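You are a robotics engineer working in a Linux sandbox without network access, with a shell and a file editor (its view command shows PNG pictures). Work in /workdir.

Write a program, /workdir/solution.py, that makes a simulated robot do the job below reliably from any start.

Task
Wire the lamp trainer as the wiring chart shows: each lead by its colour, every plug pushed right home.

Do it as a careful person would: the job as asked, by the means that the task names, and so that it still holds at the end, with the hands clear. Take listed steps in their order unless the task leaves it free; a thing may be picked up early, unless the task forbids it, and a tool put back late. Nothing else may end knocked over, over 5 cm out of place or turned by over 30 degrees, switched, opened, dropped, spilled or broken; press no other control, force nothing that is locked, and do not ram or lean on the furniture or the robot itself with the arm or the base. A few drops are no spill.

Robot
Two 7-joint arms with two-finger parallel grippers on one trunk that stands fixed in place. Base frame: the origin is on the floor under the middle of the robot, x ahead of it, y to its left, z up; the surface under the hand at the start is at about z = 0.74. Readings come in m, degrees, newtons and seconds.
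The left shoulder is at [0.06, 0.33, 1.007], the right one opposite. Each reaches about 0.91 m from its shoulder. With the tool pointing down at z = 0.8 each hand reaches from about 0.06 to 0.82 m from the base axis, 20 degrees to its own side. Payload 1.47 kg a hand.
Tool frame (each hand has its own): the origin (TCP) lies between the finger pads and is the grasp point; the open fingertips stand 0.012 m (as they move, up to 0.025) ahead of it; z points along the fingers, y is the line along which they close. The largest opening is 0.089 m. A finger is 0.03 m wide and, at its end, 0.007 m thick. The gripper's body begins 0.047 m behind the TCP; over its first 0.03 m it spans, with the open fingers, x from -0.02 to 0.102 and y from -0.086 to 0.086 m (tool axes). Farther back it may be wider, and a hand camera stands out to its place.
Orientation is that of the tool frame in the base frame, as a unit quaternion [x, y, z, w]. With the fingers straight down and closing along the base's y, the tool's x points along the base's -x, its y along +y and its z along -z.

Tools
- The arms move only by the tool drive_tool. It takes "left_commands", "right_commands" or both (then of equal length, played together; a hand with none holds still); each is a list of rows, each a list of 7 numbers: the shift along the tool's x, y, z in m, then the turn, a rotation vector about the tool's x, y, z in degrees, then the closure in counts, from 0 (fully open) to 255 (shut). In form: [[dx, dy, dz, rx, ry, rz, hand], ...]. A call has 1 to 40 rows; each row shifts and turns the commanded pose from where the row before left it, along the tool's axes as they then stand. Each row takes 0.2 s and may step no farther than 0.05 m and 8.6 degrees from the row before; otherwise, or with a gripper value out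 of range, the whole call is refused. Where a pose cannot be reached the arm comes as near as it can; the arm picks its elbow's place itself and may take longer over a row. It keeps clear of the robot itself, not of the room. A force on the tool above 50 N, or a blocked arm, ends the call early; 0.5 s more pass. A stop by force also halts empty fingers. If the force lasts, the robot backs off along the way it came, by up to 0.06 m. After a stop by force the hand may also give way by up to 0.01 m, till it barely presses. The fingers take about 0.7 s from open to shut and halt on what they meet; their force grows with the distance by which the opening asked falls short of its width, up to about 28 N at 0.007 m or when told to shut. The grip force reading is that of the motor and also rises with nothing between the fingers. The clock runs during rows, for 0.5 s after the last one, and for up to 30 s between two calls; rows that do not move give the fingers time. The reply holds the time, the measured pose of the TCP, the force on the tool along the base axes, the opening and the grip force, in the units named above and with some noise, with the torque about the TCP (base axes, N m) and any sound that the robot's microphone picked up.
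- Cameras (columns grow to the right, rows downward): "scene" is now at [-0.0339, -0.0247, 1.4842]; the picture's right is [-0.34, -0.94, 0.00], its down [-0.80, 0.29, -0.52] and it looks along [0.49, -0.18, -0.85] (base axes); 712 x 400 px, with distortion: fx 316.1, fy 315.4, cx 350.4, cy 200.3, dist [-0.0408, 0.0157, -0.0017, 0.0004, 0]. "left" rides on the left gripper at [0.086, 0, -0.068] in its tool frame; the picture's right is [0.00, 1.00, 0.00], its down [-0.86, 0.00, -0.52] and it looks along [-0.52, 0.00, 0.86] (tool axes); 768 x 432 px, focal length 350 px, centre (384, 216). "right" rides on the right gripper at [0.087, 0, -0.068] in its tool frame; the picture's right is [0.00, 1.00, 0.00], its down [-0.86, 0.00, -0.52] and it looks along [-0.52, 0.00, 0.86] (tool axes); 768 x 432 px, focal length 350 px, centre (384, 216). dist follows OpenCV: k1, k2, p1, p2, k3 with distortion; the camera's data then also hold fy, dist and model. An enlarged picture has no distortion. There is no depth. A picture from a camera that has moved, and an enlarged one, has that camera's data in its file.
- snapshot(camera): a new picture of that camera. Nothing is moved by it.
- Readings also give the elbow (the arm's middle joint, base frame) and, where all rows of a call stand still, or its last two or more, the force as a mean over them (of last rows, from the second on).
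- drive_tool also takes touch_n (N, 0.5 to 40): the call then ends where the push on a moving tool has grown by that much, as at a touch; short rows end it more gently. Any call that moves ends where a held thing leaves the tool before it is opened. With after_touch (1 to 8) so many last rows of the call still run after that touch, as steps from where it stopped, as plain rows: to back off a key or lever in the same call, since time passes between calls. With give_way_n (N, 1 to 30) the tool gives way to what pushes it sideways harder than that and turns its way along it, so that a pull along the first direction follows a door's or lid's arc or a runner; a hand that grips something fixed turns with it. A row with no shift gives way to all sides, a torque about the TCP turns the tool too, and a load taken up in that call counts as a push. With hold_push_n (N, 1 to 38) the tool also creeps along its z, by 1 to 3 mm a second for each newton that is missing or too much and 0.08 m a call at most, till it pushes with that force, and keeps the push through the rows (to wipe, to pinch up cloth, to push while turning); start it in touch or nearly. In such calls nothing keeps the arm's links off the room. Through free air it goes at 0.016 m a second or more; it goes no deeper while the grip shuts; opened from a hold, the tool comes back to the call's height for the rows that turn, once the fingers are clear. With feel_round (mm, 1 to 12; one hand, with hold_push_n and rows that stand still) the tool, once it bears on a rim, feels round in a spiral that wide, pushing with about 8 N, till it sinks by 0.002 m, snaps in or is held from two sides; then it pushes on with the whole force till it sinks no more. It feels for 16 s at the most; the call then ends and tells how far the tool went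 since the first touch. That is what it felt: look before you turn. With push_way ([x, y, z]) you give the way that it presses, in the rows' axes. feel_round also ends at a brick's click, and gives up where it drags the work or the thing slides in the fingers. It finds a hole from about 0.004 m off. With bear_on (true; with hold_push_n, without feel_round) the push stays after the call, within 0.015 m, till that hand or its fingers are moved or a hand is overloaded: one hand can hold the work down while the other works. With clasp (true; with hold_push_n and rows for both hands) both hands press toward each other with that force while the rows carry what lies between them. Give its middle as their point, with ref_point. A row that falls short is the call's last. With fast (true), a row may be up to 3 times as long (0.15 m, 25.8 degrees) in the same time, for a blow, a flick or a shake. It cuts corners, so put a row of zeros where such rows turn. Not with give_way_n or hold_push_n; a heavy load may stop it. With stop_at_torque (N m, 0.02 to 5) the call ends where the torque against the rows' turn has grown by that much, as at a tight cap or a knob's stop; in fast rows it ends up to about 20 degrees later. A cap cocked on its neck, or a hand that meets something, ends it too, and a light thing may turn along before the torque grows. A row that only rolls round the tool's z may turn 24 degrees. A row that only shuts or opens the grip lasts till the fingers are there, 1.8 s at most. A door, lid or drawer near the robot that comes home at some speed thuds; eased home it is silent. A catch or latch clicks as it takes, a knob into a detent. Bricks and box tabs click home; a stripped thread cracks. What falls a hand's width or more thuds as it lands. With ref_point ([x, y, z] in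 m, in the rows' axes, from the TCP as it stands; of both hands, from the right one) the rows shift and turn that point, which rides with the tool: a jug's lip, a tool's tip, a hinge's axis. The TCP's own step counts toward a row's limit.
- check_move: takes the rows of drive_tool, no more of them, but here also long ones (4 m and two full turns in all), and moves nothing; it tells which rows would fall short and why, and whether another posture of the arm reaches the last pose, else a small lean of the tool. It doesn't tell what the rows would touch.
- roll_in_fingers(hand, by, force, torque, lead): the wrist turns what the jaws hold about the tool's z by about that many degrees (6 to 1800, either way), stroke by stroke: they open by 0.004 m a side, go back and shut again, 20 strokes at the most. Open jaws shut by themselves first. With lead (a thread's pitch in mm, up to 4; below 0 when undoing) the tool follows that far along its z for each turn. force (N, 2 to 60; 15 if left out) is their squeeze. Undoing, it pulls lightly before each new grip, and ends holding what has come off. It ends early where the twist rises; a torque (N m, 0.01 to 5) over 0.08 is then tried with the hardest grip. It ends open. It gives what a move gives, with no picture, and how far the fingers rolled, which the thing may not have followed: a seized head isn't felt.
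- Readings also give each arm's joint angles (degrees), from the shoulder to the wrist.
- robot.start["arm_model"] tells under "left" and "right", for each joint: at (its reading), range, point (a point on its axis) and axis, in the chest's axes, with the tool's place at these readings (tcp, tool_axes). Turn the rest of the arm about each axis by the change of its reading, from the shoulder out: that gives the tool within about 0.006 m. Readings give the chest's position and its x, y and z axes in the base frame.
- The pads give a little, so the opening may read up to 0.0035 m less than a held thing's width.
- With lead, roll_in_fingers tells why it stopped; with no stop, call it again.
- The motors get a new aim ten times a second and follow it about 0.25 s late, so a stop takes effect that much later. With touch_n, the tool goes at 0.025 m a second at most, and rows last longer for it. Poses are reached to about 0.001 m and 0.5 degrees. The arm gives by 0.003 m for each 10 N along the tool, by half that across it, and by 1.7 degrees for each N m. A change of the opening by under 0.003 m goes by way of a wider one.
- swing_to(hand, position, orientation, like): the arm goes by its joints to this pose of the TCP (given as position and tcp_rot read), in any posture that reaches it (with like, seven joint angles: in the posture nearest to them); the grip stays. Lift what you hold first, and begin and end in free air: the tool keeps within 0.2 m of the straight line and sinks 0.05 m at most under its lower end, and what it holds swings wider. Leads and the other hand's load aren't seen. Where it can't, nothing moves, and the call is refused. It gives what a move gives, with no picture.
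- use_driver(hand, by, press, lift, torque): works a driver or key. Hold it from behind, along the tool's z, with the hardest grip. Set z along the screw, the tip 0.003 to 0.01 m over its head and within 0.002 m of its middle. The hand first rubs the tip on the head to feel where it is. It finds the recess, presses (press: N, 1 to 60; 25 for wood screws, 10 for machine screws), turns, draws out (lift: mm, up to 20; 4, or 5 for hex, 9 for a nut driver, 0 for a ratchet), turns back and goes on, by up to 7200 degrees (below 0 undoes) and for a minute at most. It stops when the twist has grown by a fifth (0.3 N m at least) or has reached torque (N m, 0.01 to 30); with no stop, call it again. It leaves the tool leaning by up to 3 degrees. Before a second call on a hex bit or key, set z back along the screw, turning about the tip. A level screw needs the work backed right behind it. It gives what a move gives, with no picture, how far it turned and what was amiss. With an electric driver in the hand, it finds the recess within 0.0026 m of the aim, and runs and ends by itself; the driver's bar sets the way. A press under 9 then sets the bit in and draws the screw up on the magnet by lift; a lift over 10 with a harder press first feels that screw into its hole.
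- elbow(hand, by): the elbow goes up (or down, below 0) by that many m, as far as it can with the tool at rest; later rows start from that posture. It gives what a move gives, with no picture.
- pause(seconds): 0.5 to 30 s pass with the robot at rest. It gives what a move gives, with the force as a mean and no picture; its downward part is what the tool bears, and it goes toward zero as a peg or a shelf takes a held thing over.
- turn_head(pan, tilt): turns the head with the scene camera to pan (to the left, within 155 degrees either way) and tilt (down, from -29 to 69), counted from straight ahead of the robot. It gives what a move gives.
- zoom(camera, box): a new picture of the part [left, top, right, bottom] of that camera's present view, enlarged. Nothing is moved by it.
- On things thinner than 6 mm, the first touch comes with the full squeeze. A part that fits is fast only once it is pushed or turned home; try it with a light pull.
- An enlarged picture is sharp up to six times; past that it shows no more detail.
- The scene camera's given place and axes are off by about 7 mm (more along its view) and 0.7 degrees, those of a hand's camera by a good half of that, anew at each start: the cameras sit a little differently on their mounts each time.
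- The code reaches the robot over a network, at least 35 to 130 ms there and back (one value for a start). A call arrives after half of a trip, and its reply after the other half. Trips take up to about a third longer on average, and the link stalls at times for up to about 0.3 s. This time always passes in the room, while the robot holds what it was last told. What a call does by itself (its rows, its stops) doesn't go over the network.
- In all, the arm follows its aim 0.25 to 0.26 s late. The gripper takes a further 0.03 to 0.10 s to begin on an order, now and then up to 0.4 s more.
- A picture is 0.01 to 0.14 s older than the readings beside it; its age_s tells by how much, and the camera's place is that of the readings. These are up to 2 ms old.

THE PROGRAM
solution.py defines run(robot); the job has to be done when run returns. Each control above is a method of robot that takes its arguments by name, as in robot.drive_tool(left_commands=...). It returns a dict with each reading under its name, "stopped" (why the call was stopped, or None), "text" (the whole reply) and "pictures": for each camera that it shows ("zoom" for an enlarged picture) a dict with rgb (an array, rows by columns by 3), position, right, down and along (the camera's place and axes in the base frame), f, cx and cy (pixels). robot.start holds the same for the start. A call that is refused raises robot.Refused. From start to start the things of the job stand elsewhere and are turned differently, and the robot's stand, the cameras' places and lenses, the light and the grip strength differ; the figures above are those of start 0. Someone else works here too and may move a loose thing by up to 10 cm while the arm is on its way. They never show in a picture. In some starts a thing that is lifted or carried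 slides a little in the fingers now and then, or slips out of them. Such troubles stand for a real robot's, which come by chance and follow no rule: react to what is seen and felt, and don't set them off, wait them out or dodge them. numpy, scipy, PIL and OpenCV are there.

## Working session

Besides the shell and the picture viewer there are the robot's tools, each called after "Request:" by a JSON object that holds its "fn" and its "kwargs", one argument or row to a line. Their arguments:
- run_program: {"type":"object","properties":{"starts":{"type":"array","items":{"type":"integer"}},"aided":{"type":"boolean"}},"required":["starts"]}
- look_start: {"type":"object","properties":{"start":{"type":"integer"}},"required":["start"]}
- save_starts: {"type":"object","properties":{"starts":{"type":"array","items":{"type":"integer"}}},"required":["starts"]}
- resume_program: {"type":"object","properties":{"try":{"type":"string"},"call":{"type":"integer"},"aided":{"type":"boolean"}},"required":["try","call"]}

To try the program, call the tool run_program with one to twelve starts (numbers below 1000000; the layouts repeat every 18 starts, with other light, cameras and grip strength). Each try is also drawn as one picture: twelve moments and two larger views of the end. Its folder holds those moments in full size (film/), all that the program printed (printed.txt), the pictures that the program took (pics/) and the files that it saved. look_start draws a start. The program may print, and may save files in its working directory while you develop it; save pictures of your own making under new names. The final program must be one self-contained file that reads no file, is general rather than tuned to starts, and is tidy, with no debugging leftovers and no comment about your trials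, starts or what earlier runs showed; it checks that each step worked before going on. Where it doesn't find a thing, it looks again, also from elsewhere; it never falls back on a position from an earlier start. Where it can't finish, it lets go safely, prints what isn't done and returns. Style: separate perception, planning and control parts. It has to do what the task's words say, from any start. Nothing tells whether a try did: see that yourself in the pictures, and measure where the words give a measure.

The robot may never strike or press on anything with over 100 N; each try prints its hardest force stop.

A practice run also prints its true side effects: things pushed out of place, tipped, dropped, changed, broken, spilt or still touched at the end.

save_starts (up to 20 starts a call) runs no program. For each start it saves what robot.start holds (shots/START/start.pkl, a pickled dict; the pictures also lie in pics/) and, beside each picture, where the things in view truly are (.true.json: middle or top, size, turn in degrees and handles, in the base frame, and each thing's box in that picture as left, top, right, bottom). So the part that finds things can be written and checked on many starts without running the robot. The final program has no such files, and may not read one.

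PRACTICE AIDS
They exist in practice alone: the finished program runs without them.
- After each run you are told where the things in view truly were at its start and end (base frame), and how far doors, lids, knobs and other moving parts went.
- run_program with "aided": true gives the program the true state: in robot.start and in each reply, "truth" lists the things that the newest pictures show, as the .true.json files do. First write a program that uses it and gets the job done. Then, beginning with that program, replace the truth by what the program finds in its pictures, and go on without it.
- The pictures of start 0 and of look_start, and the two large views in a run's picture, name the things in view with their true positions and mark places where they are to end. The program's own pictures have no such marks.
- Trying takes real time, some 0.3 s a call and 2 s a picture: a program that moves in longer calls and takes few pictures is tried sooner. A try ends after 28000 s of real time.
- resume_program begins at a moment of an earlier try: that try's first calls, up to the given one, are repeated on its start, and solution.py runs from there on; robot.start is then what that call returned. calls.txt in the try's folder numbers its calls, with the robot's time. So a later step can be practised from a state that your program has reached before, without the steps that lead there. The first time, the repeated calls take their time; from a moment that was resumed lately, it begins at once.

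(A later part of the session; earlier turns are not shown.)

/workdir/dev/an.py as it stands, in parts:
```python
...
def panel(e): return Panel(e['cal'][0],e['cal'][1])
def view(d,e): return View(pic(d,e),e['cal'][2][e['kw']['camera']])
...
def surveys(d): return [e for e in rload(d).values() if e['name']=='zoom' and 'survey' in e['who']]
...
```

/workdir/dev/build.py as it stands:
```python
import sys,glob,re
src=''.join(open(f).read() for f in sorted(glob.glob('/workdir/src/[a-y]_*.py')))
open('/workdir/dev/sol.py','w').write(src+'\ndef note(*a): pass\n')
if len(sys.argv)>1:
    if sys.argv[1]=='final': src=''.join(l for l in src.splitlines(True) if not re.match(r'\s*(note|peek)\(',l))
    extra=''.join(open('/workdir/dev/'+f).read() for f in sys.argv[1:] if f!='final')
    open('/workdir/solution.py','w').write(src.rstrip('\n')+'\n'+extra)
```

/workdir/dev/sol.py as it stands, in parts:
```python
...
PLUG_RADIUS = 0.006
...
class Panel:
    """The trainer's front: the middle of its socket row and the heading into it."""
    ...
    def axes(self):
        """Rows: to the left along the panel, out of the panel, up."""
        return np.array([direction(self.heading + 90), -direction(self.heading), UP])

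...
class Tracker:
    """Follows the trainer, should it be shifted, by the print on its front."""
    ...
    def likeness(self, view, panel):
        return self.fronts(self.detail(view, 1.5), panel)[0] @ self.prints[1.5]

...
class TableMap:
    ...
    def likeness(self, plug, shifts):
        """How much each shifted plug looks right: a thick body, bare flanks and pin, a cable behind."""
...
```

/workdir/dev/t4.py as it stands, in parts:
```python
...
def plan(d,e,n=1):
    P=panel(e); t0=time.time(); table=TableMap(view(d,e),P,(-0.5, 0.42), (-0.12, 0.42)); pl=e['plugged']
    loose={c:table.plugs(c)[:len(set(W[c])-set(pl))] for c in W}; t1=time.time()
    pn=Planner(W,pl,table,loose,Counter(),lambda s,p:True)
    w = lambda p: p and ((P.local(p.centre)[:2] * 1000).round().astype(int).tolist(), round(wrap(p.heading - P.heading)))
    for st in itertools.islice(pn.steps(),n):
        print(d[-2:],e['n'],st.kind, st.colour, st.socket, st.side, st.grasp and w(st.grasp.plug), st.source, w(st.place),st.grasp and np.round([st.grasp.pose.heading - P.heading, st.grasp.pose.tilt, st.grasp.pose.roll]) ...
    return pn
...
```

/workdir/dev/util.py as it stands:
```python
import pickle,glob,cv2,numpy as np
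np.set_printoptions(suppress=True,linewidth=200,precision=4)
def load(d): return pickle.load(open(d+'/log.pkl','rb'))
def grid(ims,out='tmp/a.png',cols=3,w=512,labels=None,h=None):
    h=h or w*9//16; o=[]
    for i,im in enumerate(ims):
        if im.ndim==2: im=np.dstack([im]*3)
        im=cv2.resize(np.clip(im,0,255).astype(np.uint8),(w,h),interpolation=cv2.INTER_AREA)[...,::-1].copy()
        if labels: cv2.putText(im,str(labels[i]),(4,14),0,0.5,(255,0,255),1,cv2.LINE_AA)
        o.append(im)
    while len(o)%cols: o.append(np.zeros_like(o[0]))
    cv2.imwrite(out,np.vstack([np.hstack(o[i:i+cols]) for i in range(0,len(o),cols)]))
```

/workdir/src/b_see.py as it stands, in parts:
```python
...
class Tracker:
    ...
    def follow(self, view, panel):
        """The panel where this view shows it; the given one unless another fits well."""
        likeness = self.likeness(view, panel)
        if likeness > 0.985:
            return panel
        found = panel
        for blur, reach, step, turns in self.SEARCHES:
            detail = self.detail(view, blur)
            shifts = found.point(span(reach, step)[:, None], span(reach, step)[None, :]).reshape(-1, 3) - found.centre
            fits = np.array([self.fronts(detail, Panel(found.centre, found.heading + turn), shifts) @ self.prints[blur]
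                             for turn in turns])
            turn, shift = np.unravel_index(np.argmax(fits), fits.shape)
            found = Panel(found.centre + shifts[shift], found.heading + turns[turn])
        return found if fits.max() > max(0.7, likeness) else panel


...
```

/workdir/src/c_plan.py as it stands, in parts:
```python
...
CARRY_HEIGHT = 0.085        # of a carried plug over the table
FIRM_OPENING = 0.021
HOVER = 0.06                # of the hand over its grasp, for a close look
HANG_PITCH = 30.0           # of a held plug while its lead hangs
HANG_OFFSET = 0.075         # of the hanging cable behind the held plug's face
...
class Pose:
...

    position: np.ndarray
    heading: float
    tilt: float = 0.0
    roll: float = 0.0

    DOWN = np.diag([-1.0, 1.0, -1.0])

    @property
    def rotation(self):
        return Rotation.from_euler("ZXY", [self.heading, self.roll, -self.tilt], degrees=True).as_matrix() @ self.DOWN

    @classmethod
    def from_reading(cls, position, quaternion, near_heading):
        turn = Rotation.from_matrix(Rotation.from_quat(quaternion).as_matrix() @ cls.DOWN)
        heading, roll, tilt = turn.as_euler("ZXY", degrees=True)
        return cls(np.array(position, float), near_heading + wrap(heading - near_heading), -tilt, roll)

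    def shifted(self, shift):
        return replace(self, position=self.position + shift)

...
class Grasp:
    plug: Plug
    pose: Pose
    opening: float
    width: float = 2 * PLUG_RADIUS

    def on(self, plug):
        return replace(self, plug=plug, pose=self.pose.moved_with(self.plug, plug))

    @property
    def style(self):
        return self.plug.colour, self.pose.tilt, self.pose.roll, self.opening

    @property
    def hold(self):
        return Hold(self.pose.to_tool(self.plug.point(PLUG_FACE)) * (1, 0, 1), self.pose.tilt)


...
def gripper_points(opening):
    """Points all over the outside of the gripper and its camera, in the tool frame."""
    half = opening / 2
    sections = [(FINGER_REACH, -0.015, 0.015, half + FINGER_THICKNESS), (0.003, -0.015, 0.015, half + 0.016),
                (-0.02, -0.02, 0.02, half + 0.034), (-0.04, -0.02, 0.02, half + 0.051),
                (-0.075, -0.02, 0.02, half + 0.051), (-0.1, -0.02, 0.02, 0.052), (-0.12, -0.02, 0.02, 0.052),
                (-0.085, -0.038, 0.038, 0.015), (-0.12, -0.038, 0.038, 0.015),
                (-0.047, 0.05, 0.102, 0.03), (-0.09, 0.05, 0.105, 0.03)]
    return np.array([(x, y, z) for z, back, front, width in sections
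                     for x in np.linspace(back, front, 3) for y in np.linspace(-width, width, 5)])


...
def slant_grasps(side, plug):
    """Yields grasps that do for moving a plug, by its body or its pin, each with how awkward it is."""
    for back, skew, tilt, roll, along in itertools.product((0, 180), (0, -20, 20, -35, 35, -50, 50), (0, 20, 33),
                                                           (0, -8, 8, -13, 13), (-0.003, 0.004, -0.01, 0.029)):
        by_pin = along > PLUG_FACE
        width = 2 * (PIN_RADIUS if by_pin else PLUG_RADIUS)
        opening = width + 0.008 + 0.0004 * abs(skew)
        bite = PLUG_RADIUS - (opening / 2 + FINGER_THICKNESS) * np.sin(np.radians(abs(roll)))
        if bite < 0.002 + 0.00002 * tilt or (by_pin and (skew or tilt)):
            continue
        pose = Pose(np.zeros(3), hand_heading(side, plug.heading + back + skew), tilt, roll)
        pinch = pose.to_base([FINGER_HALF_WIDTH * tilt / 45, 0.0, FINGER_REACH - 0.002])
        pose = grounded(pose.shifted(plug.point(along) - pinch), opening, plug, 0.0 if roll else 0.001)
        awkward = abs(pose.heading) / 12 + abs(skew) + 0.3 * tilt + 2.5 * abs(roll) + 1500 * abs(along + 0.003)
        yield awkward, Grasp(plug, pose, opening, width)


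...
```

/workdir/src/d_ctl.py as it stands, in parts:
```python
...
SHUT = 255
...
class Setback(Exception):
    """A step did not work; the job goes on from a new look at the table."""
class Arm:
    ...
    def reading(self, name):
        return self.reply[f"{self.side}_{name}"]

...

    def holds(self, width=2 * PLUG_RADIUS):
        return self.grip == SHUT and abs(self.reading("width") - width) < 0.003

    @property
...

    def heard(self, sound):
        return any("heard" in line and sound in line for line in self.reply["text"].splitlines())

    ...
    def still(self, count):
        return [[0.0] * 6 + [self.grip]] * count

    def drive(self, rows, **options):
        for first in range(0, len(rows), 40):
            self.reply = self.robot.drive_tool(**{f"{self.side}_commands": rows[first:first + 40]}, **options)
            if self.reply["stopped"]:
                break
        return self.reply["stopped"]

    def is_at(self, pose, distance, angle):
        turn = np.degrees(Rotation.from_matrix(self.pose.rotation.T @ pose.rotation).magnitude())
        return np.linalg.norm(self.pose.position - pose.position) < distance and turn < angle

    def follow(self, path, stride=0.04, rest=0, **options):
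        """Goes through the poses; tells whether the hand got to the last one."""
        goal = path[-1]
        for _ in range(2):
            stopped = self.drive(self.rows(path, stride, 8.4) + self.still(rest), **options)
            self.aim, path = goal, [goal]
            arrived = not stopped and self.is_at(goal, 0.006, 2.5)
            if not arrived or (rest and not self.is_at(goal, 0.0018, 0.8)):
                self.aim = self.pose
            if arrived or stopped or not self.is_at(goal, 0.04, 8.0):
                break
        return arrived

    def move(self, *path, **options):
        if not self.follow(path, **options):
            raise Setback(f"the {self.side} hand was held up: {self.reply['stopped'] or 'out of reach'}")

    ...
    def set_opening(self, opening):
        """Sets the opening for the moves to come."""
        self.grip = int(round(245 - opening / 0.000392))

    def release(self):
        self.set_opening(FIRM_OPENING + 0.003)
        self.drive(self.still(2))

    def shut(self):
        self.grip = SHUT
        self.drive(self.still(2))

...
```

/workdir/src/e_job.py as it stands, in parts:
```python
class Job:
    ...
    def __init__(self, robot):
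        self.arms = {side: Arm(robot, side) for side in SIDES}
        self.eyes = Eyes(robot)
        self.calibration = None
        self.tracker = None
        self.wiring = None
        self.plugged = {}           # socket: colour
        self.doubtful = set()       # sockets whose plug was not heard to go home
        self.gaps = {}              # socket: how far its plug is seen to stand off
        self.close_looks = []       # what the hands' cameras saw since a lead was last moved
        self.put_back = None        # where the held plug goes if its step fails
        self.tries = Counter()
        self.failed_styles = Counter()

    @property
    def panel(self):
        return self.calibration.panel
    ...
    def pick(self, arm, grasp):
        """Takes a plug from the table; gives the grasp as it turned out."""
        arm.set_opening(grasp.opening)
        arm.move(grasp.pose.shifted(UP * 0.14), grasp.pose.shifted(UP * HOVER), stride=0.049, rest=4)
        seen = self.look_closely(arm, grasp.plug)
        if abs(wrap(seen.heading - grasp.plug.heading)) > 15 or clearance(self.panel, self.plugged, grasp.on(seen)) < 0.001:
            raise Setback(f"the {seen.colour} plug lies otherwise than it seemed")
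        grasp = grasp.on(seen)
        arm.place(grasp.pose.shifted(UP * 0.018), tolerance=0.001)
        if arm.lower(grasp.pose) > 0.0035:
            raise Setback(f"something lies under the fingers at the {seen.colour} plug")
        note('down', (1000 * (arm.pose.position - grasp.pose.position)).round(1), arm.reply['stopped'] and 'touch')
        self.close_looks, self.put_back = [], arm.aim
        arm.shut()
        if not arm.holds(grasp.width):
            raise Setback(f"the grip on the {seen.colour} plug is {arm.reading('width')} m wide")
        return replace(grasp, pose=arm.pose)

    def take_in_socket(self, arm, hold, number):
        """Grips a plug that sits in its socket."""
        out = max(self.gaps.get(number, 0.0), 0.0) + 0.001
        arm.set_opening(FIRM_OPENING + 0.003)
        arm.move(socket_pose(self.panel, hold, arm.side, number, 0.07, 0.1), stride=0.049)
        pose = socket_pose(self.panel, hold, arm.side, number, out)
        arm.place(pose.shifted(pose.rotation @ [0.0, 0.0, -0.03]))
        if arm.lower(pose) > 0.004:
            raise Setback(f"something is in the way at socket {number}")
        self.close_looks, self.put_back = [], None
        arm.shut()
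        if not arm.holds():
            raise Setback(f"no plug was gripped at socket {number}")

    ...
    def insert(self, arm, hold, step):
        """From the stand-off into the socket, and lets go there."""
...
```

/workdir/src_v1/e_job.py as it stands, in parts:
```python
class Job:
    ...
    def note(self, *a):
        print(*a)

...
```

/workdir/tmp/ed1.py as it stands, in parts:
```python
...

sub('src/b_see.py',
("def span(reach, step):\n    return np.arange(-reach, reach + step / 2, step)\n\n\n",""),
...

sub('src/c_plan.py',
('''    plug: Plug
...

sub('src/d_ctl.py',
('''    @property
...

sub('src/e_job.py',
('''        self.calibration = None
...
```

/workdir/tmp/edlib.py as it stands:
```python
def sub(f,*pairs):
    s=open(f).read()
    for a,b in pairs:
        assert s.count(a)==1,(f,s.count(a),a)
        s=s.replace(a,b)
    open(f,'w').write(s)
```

```bash
cd /workdir && cp -r src src_v3 && cat tmp/edlib.py && cat > tmp/ed20.py <<'EOF'
import sys; sys.path.insert(0,'tmp')
from edlib import sub
sub('src/c_plan.py',
("FIRM_OPENING = 0.021\n", "FIRM_OPENING = 0.021\nFIRM_WIDTHS = (0.009, 0.015)    # of a grip on a plug's body and nothing else\n"),
("    width: float = 2 * PLUG_RADIUS\n", "    widths: tuple = FIRM_WIDTHS\n"),
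("(-0.085, -0.038, 0.038, 0.015), (-0.12, -0.038, 0.038, 0.015),", "(-0.078, -0.065, 0.038, 0.022), (-0.12, -0.065, 0.038, 0.022),"),
('''    """Yields grasps that do for moving a plug, by its body or its pin, each with how awkward it is."""
''','''    """Yields grasps that do for moving a plug, by its body or its pin, each with how awkward it is.

    A skew grasp either turns the plug or holds it corner to corner, with a wider grip.
    """
'''),
("yield awkward, Grasp(plug, pose, opening, width)", "yield awkward, Grasp(plug, pose, opening, (width - 0.003, width + 0.003 + 0.0005 * abs(skew)))"),
)
sub('src/d_ctl.py',
('''    def holds(self, width=2 * PLUG_RADIUS):
        return self.grip == SHUT and abs(self.reading("width") - width) < 0.003
''','''    def holds(self, widths=FIRM_WIDTHS):
        return self.grip == SHUT and widths[0] < self.reading("width") < widths[1]
'''),
('''    def heard(self, sound):''','''    @property
    def is_pressing(self):
        return np.linalg.norm(self.reading("force")) > 8.0

    def heard(self, sound):'''),
("if arrived or stopped or not self.is_at(goal, 0.04, 8.0):", "if arrived or stopped or self.is_pressing or not self.is_at(goal, 0.04, 8.0):"),
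('''            raise Setback(f"the {self.side} hand was held up: {self.reply['stopped'] or 'out of reach'}")''',
 '''            why = self.reply["stopped"] or ("it touches something" if self.is_pressing else "it fell short")
            raise Setback(f"the {self.side} hand was held up: {why}")'''),
('''        self.set_opening(FIRM_OPENING + 0.003)
        self.drive(self.still(2))
''','''        self.set_opening(max(FIRM_OPENING + 0.003, self.reading("width") + 0.008))
        self.drive(self.still(2))
'''),
)
sub('src/e_job.py',
('''        self.close_looks, self.put_back = [], arm.aim
        arm.shut()
        if not arm.holds(grasp.width):
            raise Setback(f"the grip on the {seen.colour} plug is {arm.reading('width')} m wide")
''','''        self.close_looks = []
        arm.shut()
        note('grip', arm.reading('width'))
        if not arm.holds(grasp.widths):
            raise Setback(f"the grip on the {seen.colour} plug is {arm.reading('width')} m wide")
        self.put_back = arm.aim
'''),
("        self.close_looks, self.put_back = [], None\n", "        self.close_looks = []\n"),
)
sub('src/b_see.py',
("for blur, reach, step, turns in self.SEARCHES:", "for blur, reach, step, turns in self.SEARCHES[-1 if likeness > 0.95 else 0:]:"),
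)
EOF
python3 tmp/ed20.py && ./py dev/build.py && grep -n "put_back" src/e_job.py; cat dev/t4.py; cat dev/notes.py
```

```text
def sub(f,*pairs):
    s=open(f).read()
    for a,b in pairs:
        assert s.count(a)==1,(f,s.count(a),a)
        s=s.replace(a,b)
    open(f,'w').write(s)
19:        self.put_back = None        # where the held plug goes if its step fails
156:        self.put_back = arm.aim
177:        self.put_back = None
181:        if self.put_back is not None and not arm.is_empty:
183:            over = turning_pose(self.panel, self.put_back)
184:            if arm.follow([off_panel, turning_pose(self.panel, off_panel), over, self.put_back.at_height(over.position[2]),
185:                           self.put_back.shifted(UP * 0.012)], stride=0.03):
186:                arm.lower(self.put_back)
189:        self.put_back = None
225:        self.put_back = None
239:            self.put_back = firm_grasp(arm.side, Plug(step.colour, self.panel.on_table(socket_lateral(step.source), 0.12),
from an import *
import sys,time
W={'red': (1, 3), 'yellow': (2, 7), 'green': (6, 9), 'blue': (5, 8), 'black': (4, 10)}
def plan(d,e,n=1):
    P=panel(e); t0=time.time(); table=TableMap(view(d,e),P,(-0.5, 0.42), (-0.12, 0.42)); pl=e['plugged']
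    loose={c:table.plugs(c)[:len(set(W[c])-set(pl))] for c in W}; t1=time.time()
    pn=Planner(W,pl,table,loose,Counter(),lambda s,p:True)
    w = lambda p: p and ((P.local(p.centre)[:2] * 1000).round().astype(int).tolist(), round(wrap(p.heading - P.heading)))
    for st in itertools.islice(pn.steps(),n):
        print(d[-2:],e['n'],st.kind, st.colour, st.socket, st.side, st.grasp and w(st.grasp.plug), st.source, w(st.place),st.grasp and np.round([st.grasp.pose.heading - P.heading, st.grasp.pose.tilt, st.grasp.pose.roll]).tolist(),round(t1-t0,1),round(time.time()-t1,1))
    return pn
if __name__=='__main__':
  for d in sys.argv[1:]:
    d='runs/'+d
    for e in surveys(d): plan(d,e)
import sys,re,glob
for a in sys.argv[1:]:
    d=glob.glob('runs/'+a)[0]; print('==',d); line=''
    for l in open(d+'/notes.txt'):
        l=l.rstrip()
        if ' seat ' in l or ' score ' in l: continue
        l=l.replace('stopped in row','stop').replace('; the commanded pose is now the measured one','').replace(': it sank and bears again, or is held from two sides','').replace(' None','').replace('np.float64','')
        l=re.sub(r'stop \d+ \((left|right) hand\)(; the comm\S*.*)?','',l); l=re.sub(r'  +',' ',l)
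        if '] --' in l: print(line); line=l
        else: line+=' |'+(l[:170] if 'Setback' in l or 'sound' in l or 'short' in l else l.split(']',1)[1][:110])
    print(line)
```

```bash
cd /workdir && cat > tmp/tk.py <<'EOF'
from an import *
from t4 import plan
for d in ('runs/016_start35','runs/016_start22'):
    S=surveys(d); S=[e for e in S if 'check_sockets' not in e['who']]
    P=panel(S[0]); T=Tracker(view(d,S[0]),P); v=view(d,S[1])
    for sh in (0,0.0003,0.0006,0.001,0.0015,0.002):
        print(d,sh,[round(float(T.likeness(v,Panel(P.centre+sh*a,P.heading))),3) for a in P.axes[:2]], round(float(T.likeness(v,Panel(P.centre,P.heading+np.degrees(sh/0.25)))),3))
for d,ns in (('runs/016_start34',(120,131)),('runs/016_start35',(198,206)),('runs/016_start22',(44,50)),('runs/016_start26',(48,55))):
    for e in surveys(d):
        if ns[0]<=e['n']<=ns[1] and 'check_sockets' not in e['who']: plan(d,e,2)
EOF
./py tmp/tk.py
```

```text
runs/016_start35 0 [0.998, 0.998] 0.998
runs/016_start35 0.0003 [0.999, 0.997] 0.998
runs/016_start35 0.0006 [0.996, 0.991] 0.996
runs/016_start35 0.001 [0.986, 0.977] 0.993
runs/016_start35 0.0015 [0.963, 0.95] 0.985
runs/016_start35 0.002 [0.929, 0.912] 0.974
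runs/016_start22 0 [0.999, 0.999] 0.999
runs/016_start22 0.0003 [0.996, 0.995] 0.998
runs/016_start22 0.0006 [0.991, 0.988] 0.995
runs/016_start22 0.001 [0.978, 0.973] 0.991
runs/016_start22 0.0015 [0.953, 0.945] 0.984
runs/016_start22 0.002 [0.92, 0.909] 0.974
34 127 move blue 8 right ([-232, 53], -108) None ([-242, 119], -108) [52.0, 33.0, 0.0] 2.7 0.5
34 127 plug in green 9 right ([-341, 143], -68) None None [-68.0, 12.0, 0.0] 2.7 0.5
35 203 move red 1 right ([-317, -22], -71) None ([-384, 34], -71) [-251.0, 20.0, 0.0] 2.3 0.7
35 203 move red 3 left ([121, 121], 112) None ([141, 193], 112) [112.0, 0.0, 0.0] 2.3 1.1
22 48 move blue 5 left ([237, 42], 82) None ([243, 87], 82) [32.0, 33.0, 0.0] 2.7 0.7
22 48 move blue 5 left ([237, 42], 82) None ([243, 87], 82) [32.0, 33.0, 0.0] 2.7 1.3
26 53 move blue 5 left ([238, 48], 89) None ([269, 122], 89) [-41.0, 20.0, 0.0] 2.8 0.5
26 53 move blue 5 left ([238, 48], 89) None ([269, 122], 89) [-41.0, 20.0, 0.0] 2.8 1.0
```

```bash
cd /workdir && sed -i 's/-1 if likeness > 0.95 else 0/-1 if likeness > 0.96 else 0/' src/b_see.py && ./py dev/build.py rec.py && python3 -c "import ast;ast.parse(open('solution.py').read())"
```

```text
(no output)
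```

Request:
{"fn": "run_program", "kwargs": {
  "starts": [40,44,52,53,36,37,38,42,43,45,46,50]
}}

```text
start 40: the program ran to its end; ended at 484 s after 274 calls; force stops 0; side effects: none; picture: runs/017_start40/film.png
truly, at the start (base frame, m): red patch lead middle [0.358, -0.037, 0.742]; red test plug middle [0.414, 0.187, 0.746], turned -33.0 degrees; red test plug middle [0.295, -0.26, 0.746], turned 170.0 degrees; yellow patch lead middle [0.27, 0.072, 0.742]; yellow test plug middle [0.267, 0.304, 0.746], turned -31.0 degrees; yellow test plug middle [0.275, -0.16, 0.746], turned 86.0 degrees; black patch lead middle [0.213, 0.067, 0.742]; black test plug middle [0.207, 0.299, 0.746], turned -18.0 degrees; black test plug middle [0.22, -0.165, 0.746], turned 34.0 degrees; blue patch lead middle [0.438, 0.085, 0.742]; blue test plug middle [0.447, 0.317, 0.746], turned -45.0 degrees; blue test plug middle [0.429, -0.147, 0.746], turned 21.0 degrees; green patch lead middle [0.332, 0.001, 0.743]; green test plug middle [0.312, 0.231, 0.746], turned -172.0 degrees; green test plug middle [0.352, -0.229, 0.746], turned -112.0 degrees; lamp trainer middle [0.551, 0.086, 0.807], turned -85.0 degrees
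truly, at the end (base frame, m): red patch lead middle [0.364, 0.261, 0.762]; red test plug middle [0.489, 0.209, 0.785], turned -84.0 degrees; red test plug middle [0.481, 0.31, 0.785], turned -85.0 degrees; yellow patch lead middle [0.391, 0.125, 0.76]; yellow test plug middle [0.485, 0.259, 0.785], turned 113.0 degrees; yellow test plug middle [0.505, 0.005, 0.785], turned 105.0 degrees; black patch lead middle [0.41, 0.002, 0.768]; black test plug middle [0.493, 0.158, 0.785], turned -126.0 degrees; black test plug middle [0.517, -0.147, 0.785], turned -82.0 degrees; blue patch lead middle [0.427, 0.047, 0.768]; blue test plug middle [0.497, 0.107, 0.785], turned -85.0 degrees; blue test plug middle [0.509, -0.046, 0.785], turned -85.0 degrees; green patch lead middle [0.39, -0.037, 0.759]; green test plug middle [0.501, 0.056, 0.785], turned -166.0 degrees; green test plug middle [0.513, -0.096, 0.785], turned -86.0 degrees; plug-in lamp middle [0.51, -0.491, 0.773], turned 90.0 degrees
[274] Wired as the chart shows.

start 44: the program ran to its end; ended at 548 s after 334 calls; force stops 0; side effects: none; picture: runs/017_start44/film.png
truly, at the start (base frame, m): red patch lead middle [0.341, -0.037, 0.742]; red test plug middle [0.334, 0.195, 0.746], turned -25.0 degrees; red test plug middle [0.347, -0.268, 0.746], turned 160.0 degrees; yellow patch lead middle [0.261, -0.042, 0.742]; yellow test plug middle [0.261, 0.19, 0.746], turned -32.0 degrees; yellow test plug middle [0.262, -0.274, 0.746], turned 86.0 degrees; black patch lead middle [0.211, -0.043, 0.742]; black test plug middle [0.206, 0.189, 0.746], turned -18.0 degrees; black test plug middle [0.217, -0.275, 0.746], turned 34.0 degrees; blue patch lead middle [0.379, -0.032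, 0.742]; blue test plug middle [0.377, 0.2, 0.746], turned -42.0 degrees; blue test plug middle [0.38, -0.264, 0.746], turned 23.0 degrees; green patch lead middle [0.298, -0.02, 0.742]; green test plug middle [0.289, 0.212, 0.746], turned -92.0 degrees; green test plug middle [0.307, -0.252, 0.746], turned 148.0 degrees; lamp trainer middle [0.471, -0.039, 0.807], turned -89.0 degrees
truly, at the end (base frame, m): red patch lead middle [0.296, 0.147, 0.762]; red test plug middle [0.416, 0.19, 0.785], turned -75.0 degrees; red test plug middle [0.417, 0.088, 0.785], turned -88.0 degrees; yellow patch lead middle [0.314, 0.011, 0.761]; yellow test plug middle [0.416, 0.139, 0.785], turned -98.0 degrees; yellow test plug middle [0.421, -0.116, 0.785], turned -102.0 degrees; black patch lead middle [0.328, -0.113, 0.772]; black test plug middle [0.418, 0.037, 0.785], turned -94.0 degrees; black test plug middle [0.424, -0.269, 0.785], turned -117.0 degrees; blue patch lead middle [0.353, -0.072, 0.759]; blue test plug middle [0.419, -0.014, 0.785], turned -90.0 degrees; blue test plug middle [0.422, -0.167, 0.785], turned -89.0 degrees; green patch lead middle [0.319, -0.123, 0.76]; green test plug middle [0.42, -0.065, 0.785], turned -71.0 degrees; green test plug middle [0.423, -0.218, 0.785], turned 91.0 degrees; plug-in lamp middle [0.51, -0.591, 0.773], turned 90.0 degrees
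[174] Setback: the right hand was held up: it fell short.
[334] Wired as the chart shows.

start 52: the program ran to its end; ended at 594 s after 361 calls; force stops 0; side effects: none; picture: runs/017_start52/film.png
truly, at the start (base frame, m): red patch lead middle [0.325, -0.053, 0.742]; red test plug middle [0.332, 0.177, 0.746], turned 1.0 degrees; red test plug middle [0.349, -0.282, 0.746], turned -175.0 degrees; yellow patch lead middle [0.331, -0.124, 0.743]; yellow test plug middle [0.347, 0.106, 0.746], turned -7.0 degrees; yellow test plug middle [0.317, -0.352, 0.746], turned -175.0 degrees; black patch lead middle [0.211, -0.089, 0.742]; black test plug middle [0.212, 0.143, 0.746], turned -20.0 degrees; black test plug middle [0.211, -0.321, 0.746], turned 33.0 degrees; blue patch lead middle [0.363, -0.006, 0.742]; blue test plug middle [0.362, 0.226, 0.746], turned -29.0 degrees; blue test plug middle [0.364, -0.238, 0.746], turned 42.0 degrees; green patch lead middle [0.279, -0.121, 0.742]; green test plug middle [0.287, 0.111, 0.746], turned -96.0 degrees; green test plug middle [0.271, -0.353, 0.746], turned 144.0 degrees; lamp trainer middle [0.477, -0.054, 0.807], turned -93.0 degrees
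truly, at the end (base frame, m): red patch lead middle [0.315, 0.143, 0.762]; red test plug middle [0.438, 0.178, 0.785], turned 95.0 degrees; red test plug middle [0.432, 0.076, 0.785], turned -92.0 degrees; yellow patch lead middle [0.325, 0.006, 0.759]; yellow test plug middle [0.435, 0.127, 0.785], turned 131.0 degrees; yellow test plug middle [0.422, -0.128, 0.785], turned -110.0 degrees; black patch lead middle [0.329, -0.116, 0.767]; black test plug middle [0.43, 0.025, 0.785], turned -157.0 degrees; black test plug middle [0.414, -0.281, 0.785], turned -107.0 degrees; blue patch lead middle [0.327, -0.089, 0.766]; blue test plug middle [0.427, -0.026, 0.785], turned -93.0 degrees; blue test plug middle [0.419, -0.179, 0.785], turned -93.0 degrees; green patch lead middle [0.303, -0.141, 0.759]; green test plug middle [0.424, -0.077, 0.785], turned 94.0 degrees; green test plug middle [0.416, -0.23, 0.785], turned -94.0 degrees; plug-in lamp middle [0.51, -0.591, 0.773], turned 90.0 degrees
[131] Setback: the right hand was held up: stopped in row 8 (right hand): the held thing left the tool; the commanded pose is now the me
[295] Setback: the red plug has slid in the fingers.
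[361] Wired as the chart shows.

start 53: the program ran to its end; ended at 492 s after 287 calls; force stops 0; side effects: none; picture: runs/017_start53/film.png
truly, at the start (base frame, m): red patch lead middle [0.444, -0.034, 0.743]; red test plug middle [0.386, 0.189, 0.746], turned 13.0 degrees; red test plug middle [0.489, -0.261, 0.746], turned 103.0 degrees; yellow patch lead middle [0.317, 0.044, 0.742]; yellow test plug middle [0.319, 0.276, 0.746], turned -32.0 degrees; yellow test plug middle [0.316, -0.188, 0.746], turned 85.0 degrees; black patch lead middle [0.259, 0.065, 0.742]; black test plug middle [0.264, 0.297, 0.746], turned -21.0 degrees; black test plug middle [0.255, -0.167, 0.746], turned 32.0 degrees; blue patch lead middle [0.417, 0.094, 0.742]; blue test plug middle [0.419, 0.323, 0.746], turned -4.0 degrees; blue test plug middle [0.411, -0.134, 0.746], turned 174.0 degrees; green patch lead middle [0.368, 0.065, 0.742]; green test plug middle [0.383, 0.297, 0.746], turned -152.0 degrees; green test plug middle [0.352, -0.166, 0.746], turned 148.0 degrees; lamp trainer middle [0.537, 0.055, 0.807], turned -95.0 degrees
truly, at the end (base frame, m): red patch lead middle [0.399, 0.276, 0.764]; red test plug middle [0.506, 0.288, 0.785], turned -94.0 degrees; red test plug middle [0.497, 0.186, 0.785], turned -95.0 degrees; yellow patch lead middle [0.386, 0.12, 0.759]; yellow test plug middle [0.502, 0.237, 0.785], turned 104.0 degrees; yellow test plug middle [0.479, -0.017, 0.785], turned 105.0 degrees; black patch lead middle [0.386, -0.009, 0.768]; black test plug middle [0.493, 0.136, 0.785], turned 102.0 degrees; black test plug middle [0.465, -0.169, 0.785], turned 111.0 degrees; blue patch lead middle [0.423, 0.017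, 0.757]; blue test plug middle [0.488, 0.085, 0.785], turned -101.0 degrees; blue test plug middle [0.474, -0.068, 0.785], turned -95.0 degrees; green patch lead middle [0.359, -0.039, 0.758]; green test plug middle [0.483, 0.034, 0.785], turned -140.0 degrees; green test plug middle [0.469, -0.118, 0.785], turned -96.0 degrees; plug-in lamp middle [0.56, -0.491, 0.773], turned 90.0 degrees
[287] Wired as the chart shows.

start 36: the program ran to its end; ended at 441 s after 260 calls; force stops 0; side effects: none; picture: runs/017_start36/film.png
truly, at the start (base frame, m): red patch lead middle [0.441, -0.176, 0.742]; red test plug middle [0.46, 0.055, 0.746], turned -32.0 degrees; red test plug middle [0.422, -0.407, 0.746], turned 153.0 degrees; yellow patch lead middle [0.32, -0.087, 0.742]; yellow test plug middle [0.317, 0.143, 0.746], turned -9.0 degrees; yellow test plug middle [0.318, -0.314, 0.746], turned -176.0 degrees; black patch lead middle [0.311, -0.179, 0.743]; black test plug middle [0.293, 0.051, 0.746], turned -20.0 degrees; black test plug middle [0.341, -0.409, 0.746], turned 4.0 degrees; blue patch lead middle [0.434, -0.058, 0.742]; blue test plug middle [0.464, 0.173, 0.746], turned -50.0 degrees; blue test plug middle [0.405, -0.288, 0.746], turned 16.0 degrees; green patch lead middle [0.376, -0.077, 0.742]; green test plug middle [0.378, 0.155, 0.746], turned -95.0 degrees; green test plug middle [0.373, -0.309, 0.746], turned 145.0 degrees; lamp trainer middle [0.561, -0.055, 0.807], turned -93.0 degrees
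truly, at the end (base frame, m): red patch lead middle [0.399, 0.143, 0.762]; red test plug middle [0.516, 0.075, 0.785], turned -92.0 degrees; red test plug middle [0.521, 0.177, 0.785], turned -92.0 degrees; yellow patch lead middle [0.407, 0.002, 0.762]; yellow test plug middle [0.519, 0.126, 0.785], turned 122.0 degrees; yellow test plug middle [0.506, -0.129, 0.785], turned -158.0 degrees; black patch lead middle [0.41, -0.12, 0.767]; black test plug middle [0.514, 0.024, 0.785], turned -162.0 degrees; black test plug middle [0.498, -0.282, 0.785], turned -93.0 degrees; blue patch lead middle [0.398, -0.116, 0.763]; blue test plug middle [0.511, -0.027, 0.785], turned -101.0 degrees; blue test plug middle [0.503, -0.18, 0.785], turned -93.0 degrees; green patch lead middle [0.387, -0.16, 0.759]; green test plug middle [0.508, -0.078, 0.785], turned 178.0 degrees; green test plug middle [0.501, -0.231, 0.785], turned -93.0 degrees; plug-in lamp middle [0.56, -0.641, 0.773], turned 90.0 degrees
[260] Wired as the chart shows.

start 37: the program ran to its end; ended at 481 s after 281 calls; force stops 0; side effects: none; picture: runs/017_start37/film.png
truly, at the start (base frame, m): red patch lead middle [0.435, 0.0, 0.742]; red test plug middle [0.439, 0.229, 0.746], turned 179.0 degrees; red test plug middle [0.439, -0.231, 0.746], turned 172.0 degrees; yellow patch lead middle [0.354, -0.066, 0.742]; yellow test plug middle [0.363, 0.166, 0.746], turned -31.0 degrees; yellow test plug middle [0.346, -0.298, 0.746], turned 88.0 degrees; black patch lead middle [0.415, -0.077, 0.743]; black test plug middle [0.46, 0.149, 0.746], turned -6.0 degrees; black test plug middle [0.381, -0.306, 0.746], turned 5.0 degrees; blue patch lead middle [0.471, 0.01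, 0.742]; blue test plug middle [0.472, 0.242, 0.746], turned -50.0 degrees; blue test plug middle [0.47, -0.222, 0.746], turned 20.0 degrees; green patch lead middle [0.393, 0.025, 0.743]; green test plug middle [0.379, 0.256, 0.746], turned -96.0 degrees; green test plug middle [0.407, -0.207, 0.746], turned -87.0 degrees; lamp trainer middle [0.592, -0.012, 0.807], turned -82.0 degrees
truly, at the end (base frame, m): red patch lead middle [0.397, 0.152, 0.762]; red test plug middle [0.511, 0.208, 0.785], turned -81.0 degrees; red test plug middle [0.524, 0.107, 0.785], turned -82.0 degrees; yellow patch lead middle [0.433, 0.007, 0.761]; yellow test plug middle [0.517, 0.158, 0.785], turned 113.0 degrees; yellow test plug middle [0.551, -0.095, 0.785], turned 103.0 degrees; black patch lead middle [0.462, -0.099, 0.759]; black test plug middle [0.531, 0.057, 0.785], turned -159.0 degrees; black test plug middle [0.572, -0.247, 0.785], turned -87.0 degrees; blue patch lead middle [0.457, -0.052, 0.765]; blue test plug middle [0.538, 0.006, 0.785], turned -83.0 degrees; blue test plug middle [0.558, -0.146, 0.785], turned -82.0 degrees; green patch lead middle [0.451, -0.091, 0.763]; green test plug middle [0.544, -0.044, 0.785], turned -88.0 degrees; green test plug middle [0.565, -0.196, 0.785], turned 98.0 degrees; plug-in lamp middle [0.61, -0.541, 0.773], turned 90.0 degrees
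[281] Wired as the chart shows.

start 38: the program ran to its end; ended at 506 s after 295 calls; force stops 0; side effects: none; picture: runs/017_start38/film.png
truly, at the start (base frame, m): red patch lead middle [0.397, -0.09, 0.743]; red test plug middle [0.347, 0.136, 0.746], turned 9.0 degrees; red test plug middle [0.444, -0.317, 0.746], turned 10.0 degrees; yellow patch lead middle [0.261, 0.02, 0.742]; yellow test plug middle [0.26, 0.252, 0.746], turned -31.0 degrees; yellow test plug middle [0.263, -0.212, 0.746], turned 86.0 degrees; black patch lead middle [0.217, -0.013, 0.742]; black test plug middle [0.217, 0.218, 0.746], turned -19.0 degrees; black test plug middle [0.218, -0.245, 0.746], turned 33.0 degrees; blue patch lead middle [0.376, -0.085, 0.742]; blue test plug middle [0.397, 0.141, 0.746], turned 7.0 degrees; blue test plug middle [0.356, -0.311, 0.746], turned 23.0 degrees; green patch lead middle [0.306, -0.068, 0.742]; green test plug middle [0.306, 0.164, 0.746], turned -94.0 degrees; green test plug middle [0.305, -0.3, 0.746], turned 146.0 degrees; lamp trainer middle [0.512, -0.008, 0.807], turned -87.0 degrees
truly, at the end (base frame, m): red patch lead middle [0.355, 0.209, 0.765]; red test plug middle [0.45, 0.219, 0.785], turned -90.0 degrees; red test plug middle [0.455, 0.117, 0.785], turned -88.0 degrees; yellow patch lead middle [0.354, 0.038, 0.76]; yellow test plug middle [0.452, 0.168, 0.785], turned 164.0 degrees; yellow test plug middle [0.464, -0.086, 0.785], turned 102.0 degrees; black patch lead middle [0.37, -0.091, 0.77]; black test plug middle [0.457, 0.066, 0.785], turned 111.0 degrees; black test plug middle [0.471, -0.239, 0.785], turned -88.0 degrees; blue patch lead middle [0.365, -0.082, 0.763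]; blue test plug middle [0.459, 0.016, 0.785], turned 118.0 degrees; blue test plug middle [0.466, -0.137, 0.785], turned -87.0 degrees; green patch lead middle [0.347, -0.122, 0.759]; green test plug middle [0.462, -0.035, 0.785], turned -107.0 degrees; green test plug middle [0.469, -0.188, 0.785], turned -88.0 degrees; plug-in lamp middle [0.51, -0.541, 0.773], turned 90.0 degrees
[295] Wired as the chart shows.

start 42: the program ran to its end; ended at 461 s after 281 calls; force stops 0; side effects: none; picture: runs/017_start42/film.png
truly, at the start (base frame, m): red patch lead middle [0.427, -0.015, 0.742]; red test plug middle [0.409, 0.217, 0.746], turned -22.0 degrees; red test plug middle [0.445, -0.246, 0.746], turned 162.0 degrees; yellow patch lead middle [0.268, 0.028, 0.742]; yellow test plug middle [0.272, 0.259, 0.746], turned -33.0 degrees; yellow test plug middle [0.264, -0.204, 0.746], turned 84.0 degrees; black patch lead middle [0.215, 0.042, 0.742]; black test plug middle [0.218, 0.274, 0.746], turned -20.0 degrees; black test plug middle [0.212, -0.19, 0.746], turned 32.0 degrees; blue patch lead middle [0.369, 0.091, 0.742]; blue test plug middle [0.376, 0.323, 0.746], turned -44.0 degrees; blue test plug middle [0.362, -0.141, 0.746], turned 21.0 degrees; green patch lead middle [0.311, 0.055, 0.742]; green test plug middle [0.315, 0.287, 0.746], turned -95.0 degrees; green test plug middle [0.306, -0.177, 0.746], turned 145.0 degrees; lamp trainer middle [0.527, 0.08, 0.807], turned -86.0 degrees
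truly, at the end (base frame, m): red patch lead middle [0.357, 0.278, 0.764]; red test plug middle [0.46, 0.305, 0.785], turned -85.0 degrees; red test plug middle [0.467, 0.203, 0.785], turned -85.0 degrees; yellow patch lead middle [0.368, 0.12, 0.761]; yellow test plug middle [0.464, 0.254, 0.785], turned -104.0 degrees; yellow test plug middle [0.481, 0.0, 0.785], turned 109.0 degrees; black patch lead middle [0.388, -0.007, 0.77]; black test plug middle [0.471, 0.152, 0.785], turned 118.0 degrees; black test plug middle [0.492, -0.153, 0.785], turned -83.0 degrees; blue patch lead middle [0.364, 0.006, 0.759]; blue test plug middle [0.474, 0.102, 0.785], turned -142.0 degrees; blue test plug middle [0.485, -0.051, 0.785], turned 94.0 degrees; green patch lead middle [0.366, -0.044, 0.76]; green test plug middle [0.478, 0.051, 0.785], turned 140.0 degrees; green test plug middle [0.488, -0.102, 0.785], turned -86.0 degrees; plug-in lamp middle [0.51, -0.491, 0.773], turned 90.0 degrees
[281] Wired as the chart shows.

start 43: the program ran to its end; ended at 439 s after 260 calls; force stops 0; side effects: none; picture: runs/017_start43/film.png
truly, at the start (base frame, m): red patch lead middle [0.39, 0.054, 0.742]; red test plug middle [0.39, 0.286, 0.746], turned -18.0 degrees; red test plug middle [0.39, -0.178, 0.746], turned 178.0 degrees; yellow patch lead middle [0.341, -0.028, 0.742]; yellow test plug middle [0.309, 0.199, 0.746], turned -33.0 degrees; yellow test plug middle [0.39, -0.253, 0.746], turned 86.0 degrees; black patch lead middle [0.279, 0.085, 0.742]; black test plug middle [0.26, 0.316, 0.746], turned -15.0 degrees; black test plug middle [0.298, -0.146, 0.746], turned 35.0 degrees; blue patch lead middle [0.433, -0.024, 0.742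]; blue test plug middle [0.424, 0.208, 0.746], turned -40.0 degrees; blue test plug middle [0.442, -0.256, 0.746], turned 25.0 degrees; green patch lead middle [0.338, 0.101, 0.743]; green test plug middle [0.335, 0.332, 0.746], turned -125.0 degrees; green test plug middle [0.315, -0.129, 0.746], turned -171.0 degrees; lamp trainer middle [0.586, 0.045, 0.807], turned -86.0 degrees
truly, at the end (base frame, m): red patch lead middle [0.412, 0.236, 0.764]; red test plug middle [0.525, 0.168, 0.785], turned -85.0 degrees; red test plug middle [0.518, 0.27, 0.785], turned -86.0 degrees; yellow patch lead middle [0.426, 0.084, 0.76]; yellow test plug middle [0.522, 0.219, 0.785], turned 161.0 degrees; yellow test plug middle [0.54, -0.036, 0.785], turned -105.0 degrees; black patch lead middle [0.446, -0.044, 0.771]; black test plug middle [0.529, 0.117, 0.785], turned 102.0 degrees; black test plug middle [0.551, -0.188, 0.785], turned -89.0 degrees; blue patch lead middle [0.427, -0.029, 0.76]; blue test plug middle [0.533, 0.066, 0.785], turned 119.0 degrees; blue test plug middle [0.544, -0.086, 0.785], turned -86.0 degrees; green patch lead middle [0.422, -0.063, 0.761]; green test plug middle [0.536, 0.015, 0.785], turned -90.0 degrees; green test plug middle [0.548, -0.137, 0.785], turned -86.0 degrees; plug-in lamp middle [0.56, -0.491, 0.773], turned 90.0 degrees
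[162] Setback: something lies under the fingers at the green plug.
[260] Wired as the chart shows.

start 45: the program ran to its end; ended at 444 s after 254 calls; force stops 0; side effects: none; picture: runs/017_start45/film.png
truly, at the start (base frame, m): red patch lead middle [0.563, -0.105, 0.742]; red test plug middle [0.539, 0.126, 0.746], turned -21.0 degrees; red test plug middle [0.588, -0.335, 0.746], turned 164.0 degrees; yellow patch lead middle [0.368, -0.037, 0.742]; yellow test plug middle [0.373, 0.195, 0.746], turned -33.0 degrees; yellow test plug middle [0.363, -0.269, 0.746], turned 84.0 degrees; black patch lead middle [0.324, -0.068, 0.742]; black test plug middle [0.328, 0.164, 0.746], turned -20.0 degrees; black test plug middle [0.32, -0.3, 0.746], turned 32.0 degrees; blue patch lead middle [0.5, -0.048, 0.742]; blue test plug middle [0.498, 0.184, 0.746], turned -42.0 degrees; blue test plug middle [0.501, -0.28, 0.746], turned 23.0 degrees; green patch lead middle [0.442, -0.059, 0.742]; green test plug middle [0.421, 0.172, 0.746], turned -89.0 degrees; green test plug middle [0.463, -0.29, 0.746], turned 151.0 degrees; lamp trainer middle [0.634, -0.022, 0.807], turned -87.0 degrees
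truly, at the end (base frame, m): red patch lead middle [0.468, 0.181, 0.764]; red test plug middle [0.571, 0.205, 0.785], turned -86.0 degrees; red test plug middle [0.576, 0.103, 0.785], turned -87.0 degrees; yellow patch lead middle [0.475, 0.022, 0.762]; yellow test plug middle [0.574, 0.154, 0.785], turned 100.0 degrees; yellow test plug middle [0.586, -0.101, 0.785], turned 120.0 degrees; black patch lead middle [0.492, -0.105, 0.771]; black test plug middle [0.579, 0.052, 0.785], turned -93.0 degrees; black test plug middle [0.593, -0.254, 0.785], turned 94.0 degrees; blue patch lead middle [0.469, -0.092, 0.76]; blue test plug middle [0.581, 0.001, 0.785], turned -98.0 degrees; blue test plug middle [0.588, -0.152, 0.785], turned -88.0 degrees; green patch lead middle [0.469, -0.139, 0.761]; green test plug middle [0.584, -0.05, 0.785], turned -96.0 degrees; green test plug middle [0.591, -0.203, 0.785], turned -88.0 degrees; plug-in lamp middle [0.61, -0.591, 0.773], turned 90.0 degrees
[254] Wired as the chart shows.

start 46: the program ran to its end; ended at 463 s after 252 calls; force stops 0; side effects: none; picture: runs/017_start46/film.png
truly, at the start (base frame, m): red patch lead middle [0.344, 0.073, 0.742]; red test plug middle [0.343, 0.305, 0.746], turned -27.0 degrees; red test plug middle [0.344, -0.159, 0.746], turned 158.0 degrees; yellow patch lead middle [0.268, 0.096, 0.742]; yellow test plug middle [0.269, 0.328, 0.746], turned -32.0 degrees; yellow test plug middle [0.267, -0.136, 0.746], turned 85.0 degrees; black patch lead middle [0.235, 0.064, 0.742]; black test plug middle [0.235, 0.296, 0.746], turned -20.0 degrees; black test plug middle [0.234, -0.168, 0.746], turned 33.0 degrees; blue patch lead middle [0.386, 0.075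, 0.742]; blue test plug middle [0.383, 0.307, 0.746], turned -42.0 degrees; blue test plug middle [0.39, -0.157, 0.746], turned 24.0 degrees; green patch lead middle [0.294, -0.006, 0.742]; green test plug middle [0.299, 0.226, 0.746], turned -96.0 degrees; green test plug middle [0.288, -0.238, 0.746], turned 145.0 degrees; lamp trainer middle [0.516, 0.078, 0.807], turned -98.0 degrees
truly, at the end (base frame, m): red patch lead middle [0.372, 0.291, 0.762]; red test plug middle [0.482, 0.212, 0.785], turned -96.0 degrees; red test plug middle [0.496, 0.313, 0.785], turned -97.0 degrees; yellow patch lead middle [0.368, 0.147, 0.761]; yellow test plug middle [0.489, 0.262, 0.785], turned -137.0 degrees; yellow test plug middle [0.455, 0.01, 0.785], turned 104.0 degrees; black patch lead middle [0.362, 0.03, 0.77]; black test plug middle [0.475, 0.161, 0.785], turned -105.0 degrees; black test plug middle [0.434, -0.142, 0.785], turned -97.0 degrees; blue patch lead middle [0.354, 0.038, 0.764]; blue test plug middle [0.468, 0.111, 0.785], turned 90.0 degrees; blue test plug middle [0.448, -0.041, 0.785], turned -98.0 degrees; green patch lead middle [0.333, -0.002, 0.76]; green test plug middle [0.462, 0.06, 0.785], turned -107.0 degrees; green test plug middle [0.441, -0.091, 0.785], turned -98.0 degrees; plug-in lamp middle [0.51, -0.491, 0.773], turned 90.0 degrees
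[252] Wired as the chart shows.

start 50: the program ran to its end; ended at 470 s after 293 calls; force stops 0; side effects: none; picture: runs/017_start50/film.png
truly, at the start (base frame, m): red patch lead middle [0.312, -0.023, 0.744]; red test plug middle [0.324, 0.207, 0.746], turned -25.0 degrees; red test plug middle [0.321, -0.255, 0.746], turned 167.0 degrees; yellow patch lead middle [0.31, -0.025, 0.743]; yellow test plug middle [0.277, 0.203, 0.746], turned -175.0 degrees; yellow test plug middle [0.352, -0.252, 0.746], turned -172.0 degrees; black patch lead middle [0.23, 0.04, 0.742]; black test plug middle [0.208, 0.271, 0.746], turned -14.0 degrees; black test plug middle [0.253, -0.191, 0.746], turned 38.0 degrees; blue patch lead middle [0.358, 0.088, 0.746]; blue test plug middle [0.348, 0.32, 0.746], turned 179.0 degrees; blue test plug middle [0.382, -0.142, 0.746], turned -173.0 degrees; green patch lead middle [0.35, 0.088, 0.742]; green test plug middle [0.399, 0.314, 0.746], turned -64.0 degrees; green test plug middle [0.297, -0.138, 0.746], turned 119.0 degrees; lamp trainer middle [0.536, 0.089, 0.807], turned -83.0 degrees
truly, at the end (base frame, m): red patch lead middle [0.352, 0.274, 0.766]; red test plug middle [0.455, 0.31, 0.785], turned 97.0 degrees; red test plug middle [0.468, 0.209, 0.785], turned -82.0 degrees; yellow patch lead middle [0.381, 0.098, 0.768]; yellow test plug middle [0.462, 0.26, 0.785], turned 119.0 degrees; yellow test plug middle [0.495, 0.007, 0.785], turned -91.0 degrees; black patch lead middle [0.4, -0.005, 0.775]; black test plug middle [0.475, 0.159, 0.785], turned -116.0 degrees; black test plug middle [0.514, -0.145, 0.785], turned 98.0 degrees; blue patch lead middle [0.378, 0.005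, 0.763]; blue test plug middle [0.481, 0.108, 0.785], turned 97.0 degrees; blue test plug middle [0.501, -0.044, 0.785], turned -82.0 degrees; green patch lead middle [0.384, -0.012, 0.764]; green test plug middle [0.488, 0.057, 0.785], turned 127.0 degrees; green test plug middle [0.508, -0.094, 0.785], turned 97.0 degrees; plug-in lamp middle [0.51, -0.491, 0.773], turned 90.0 degrees
[293] Wired as the chart shows.
```

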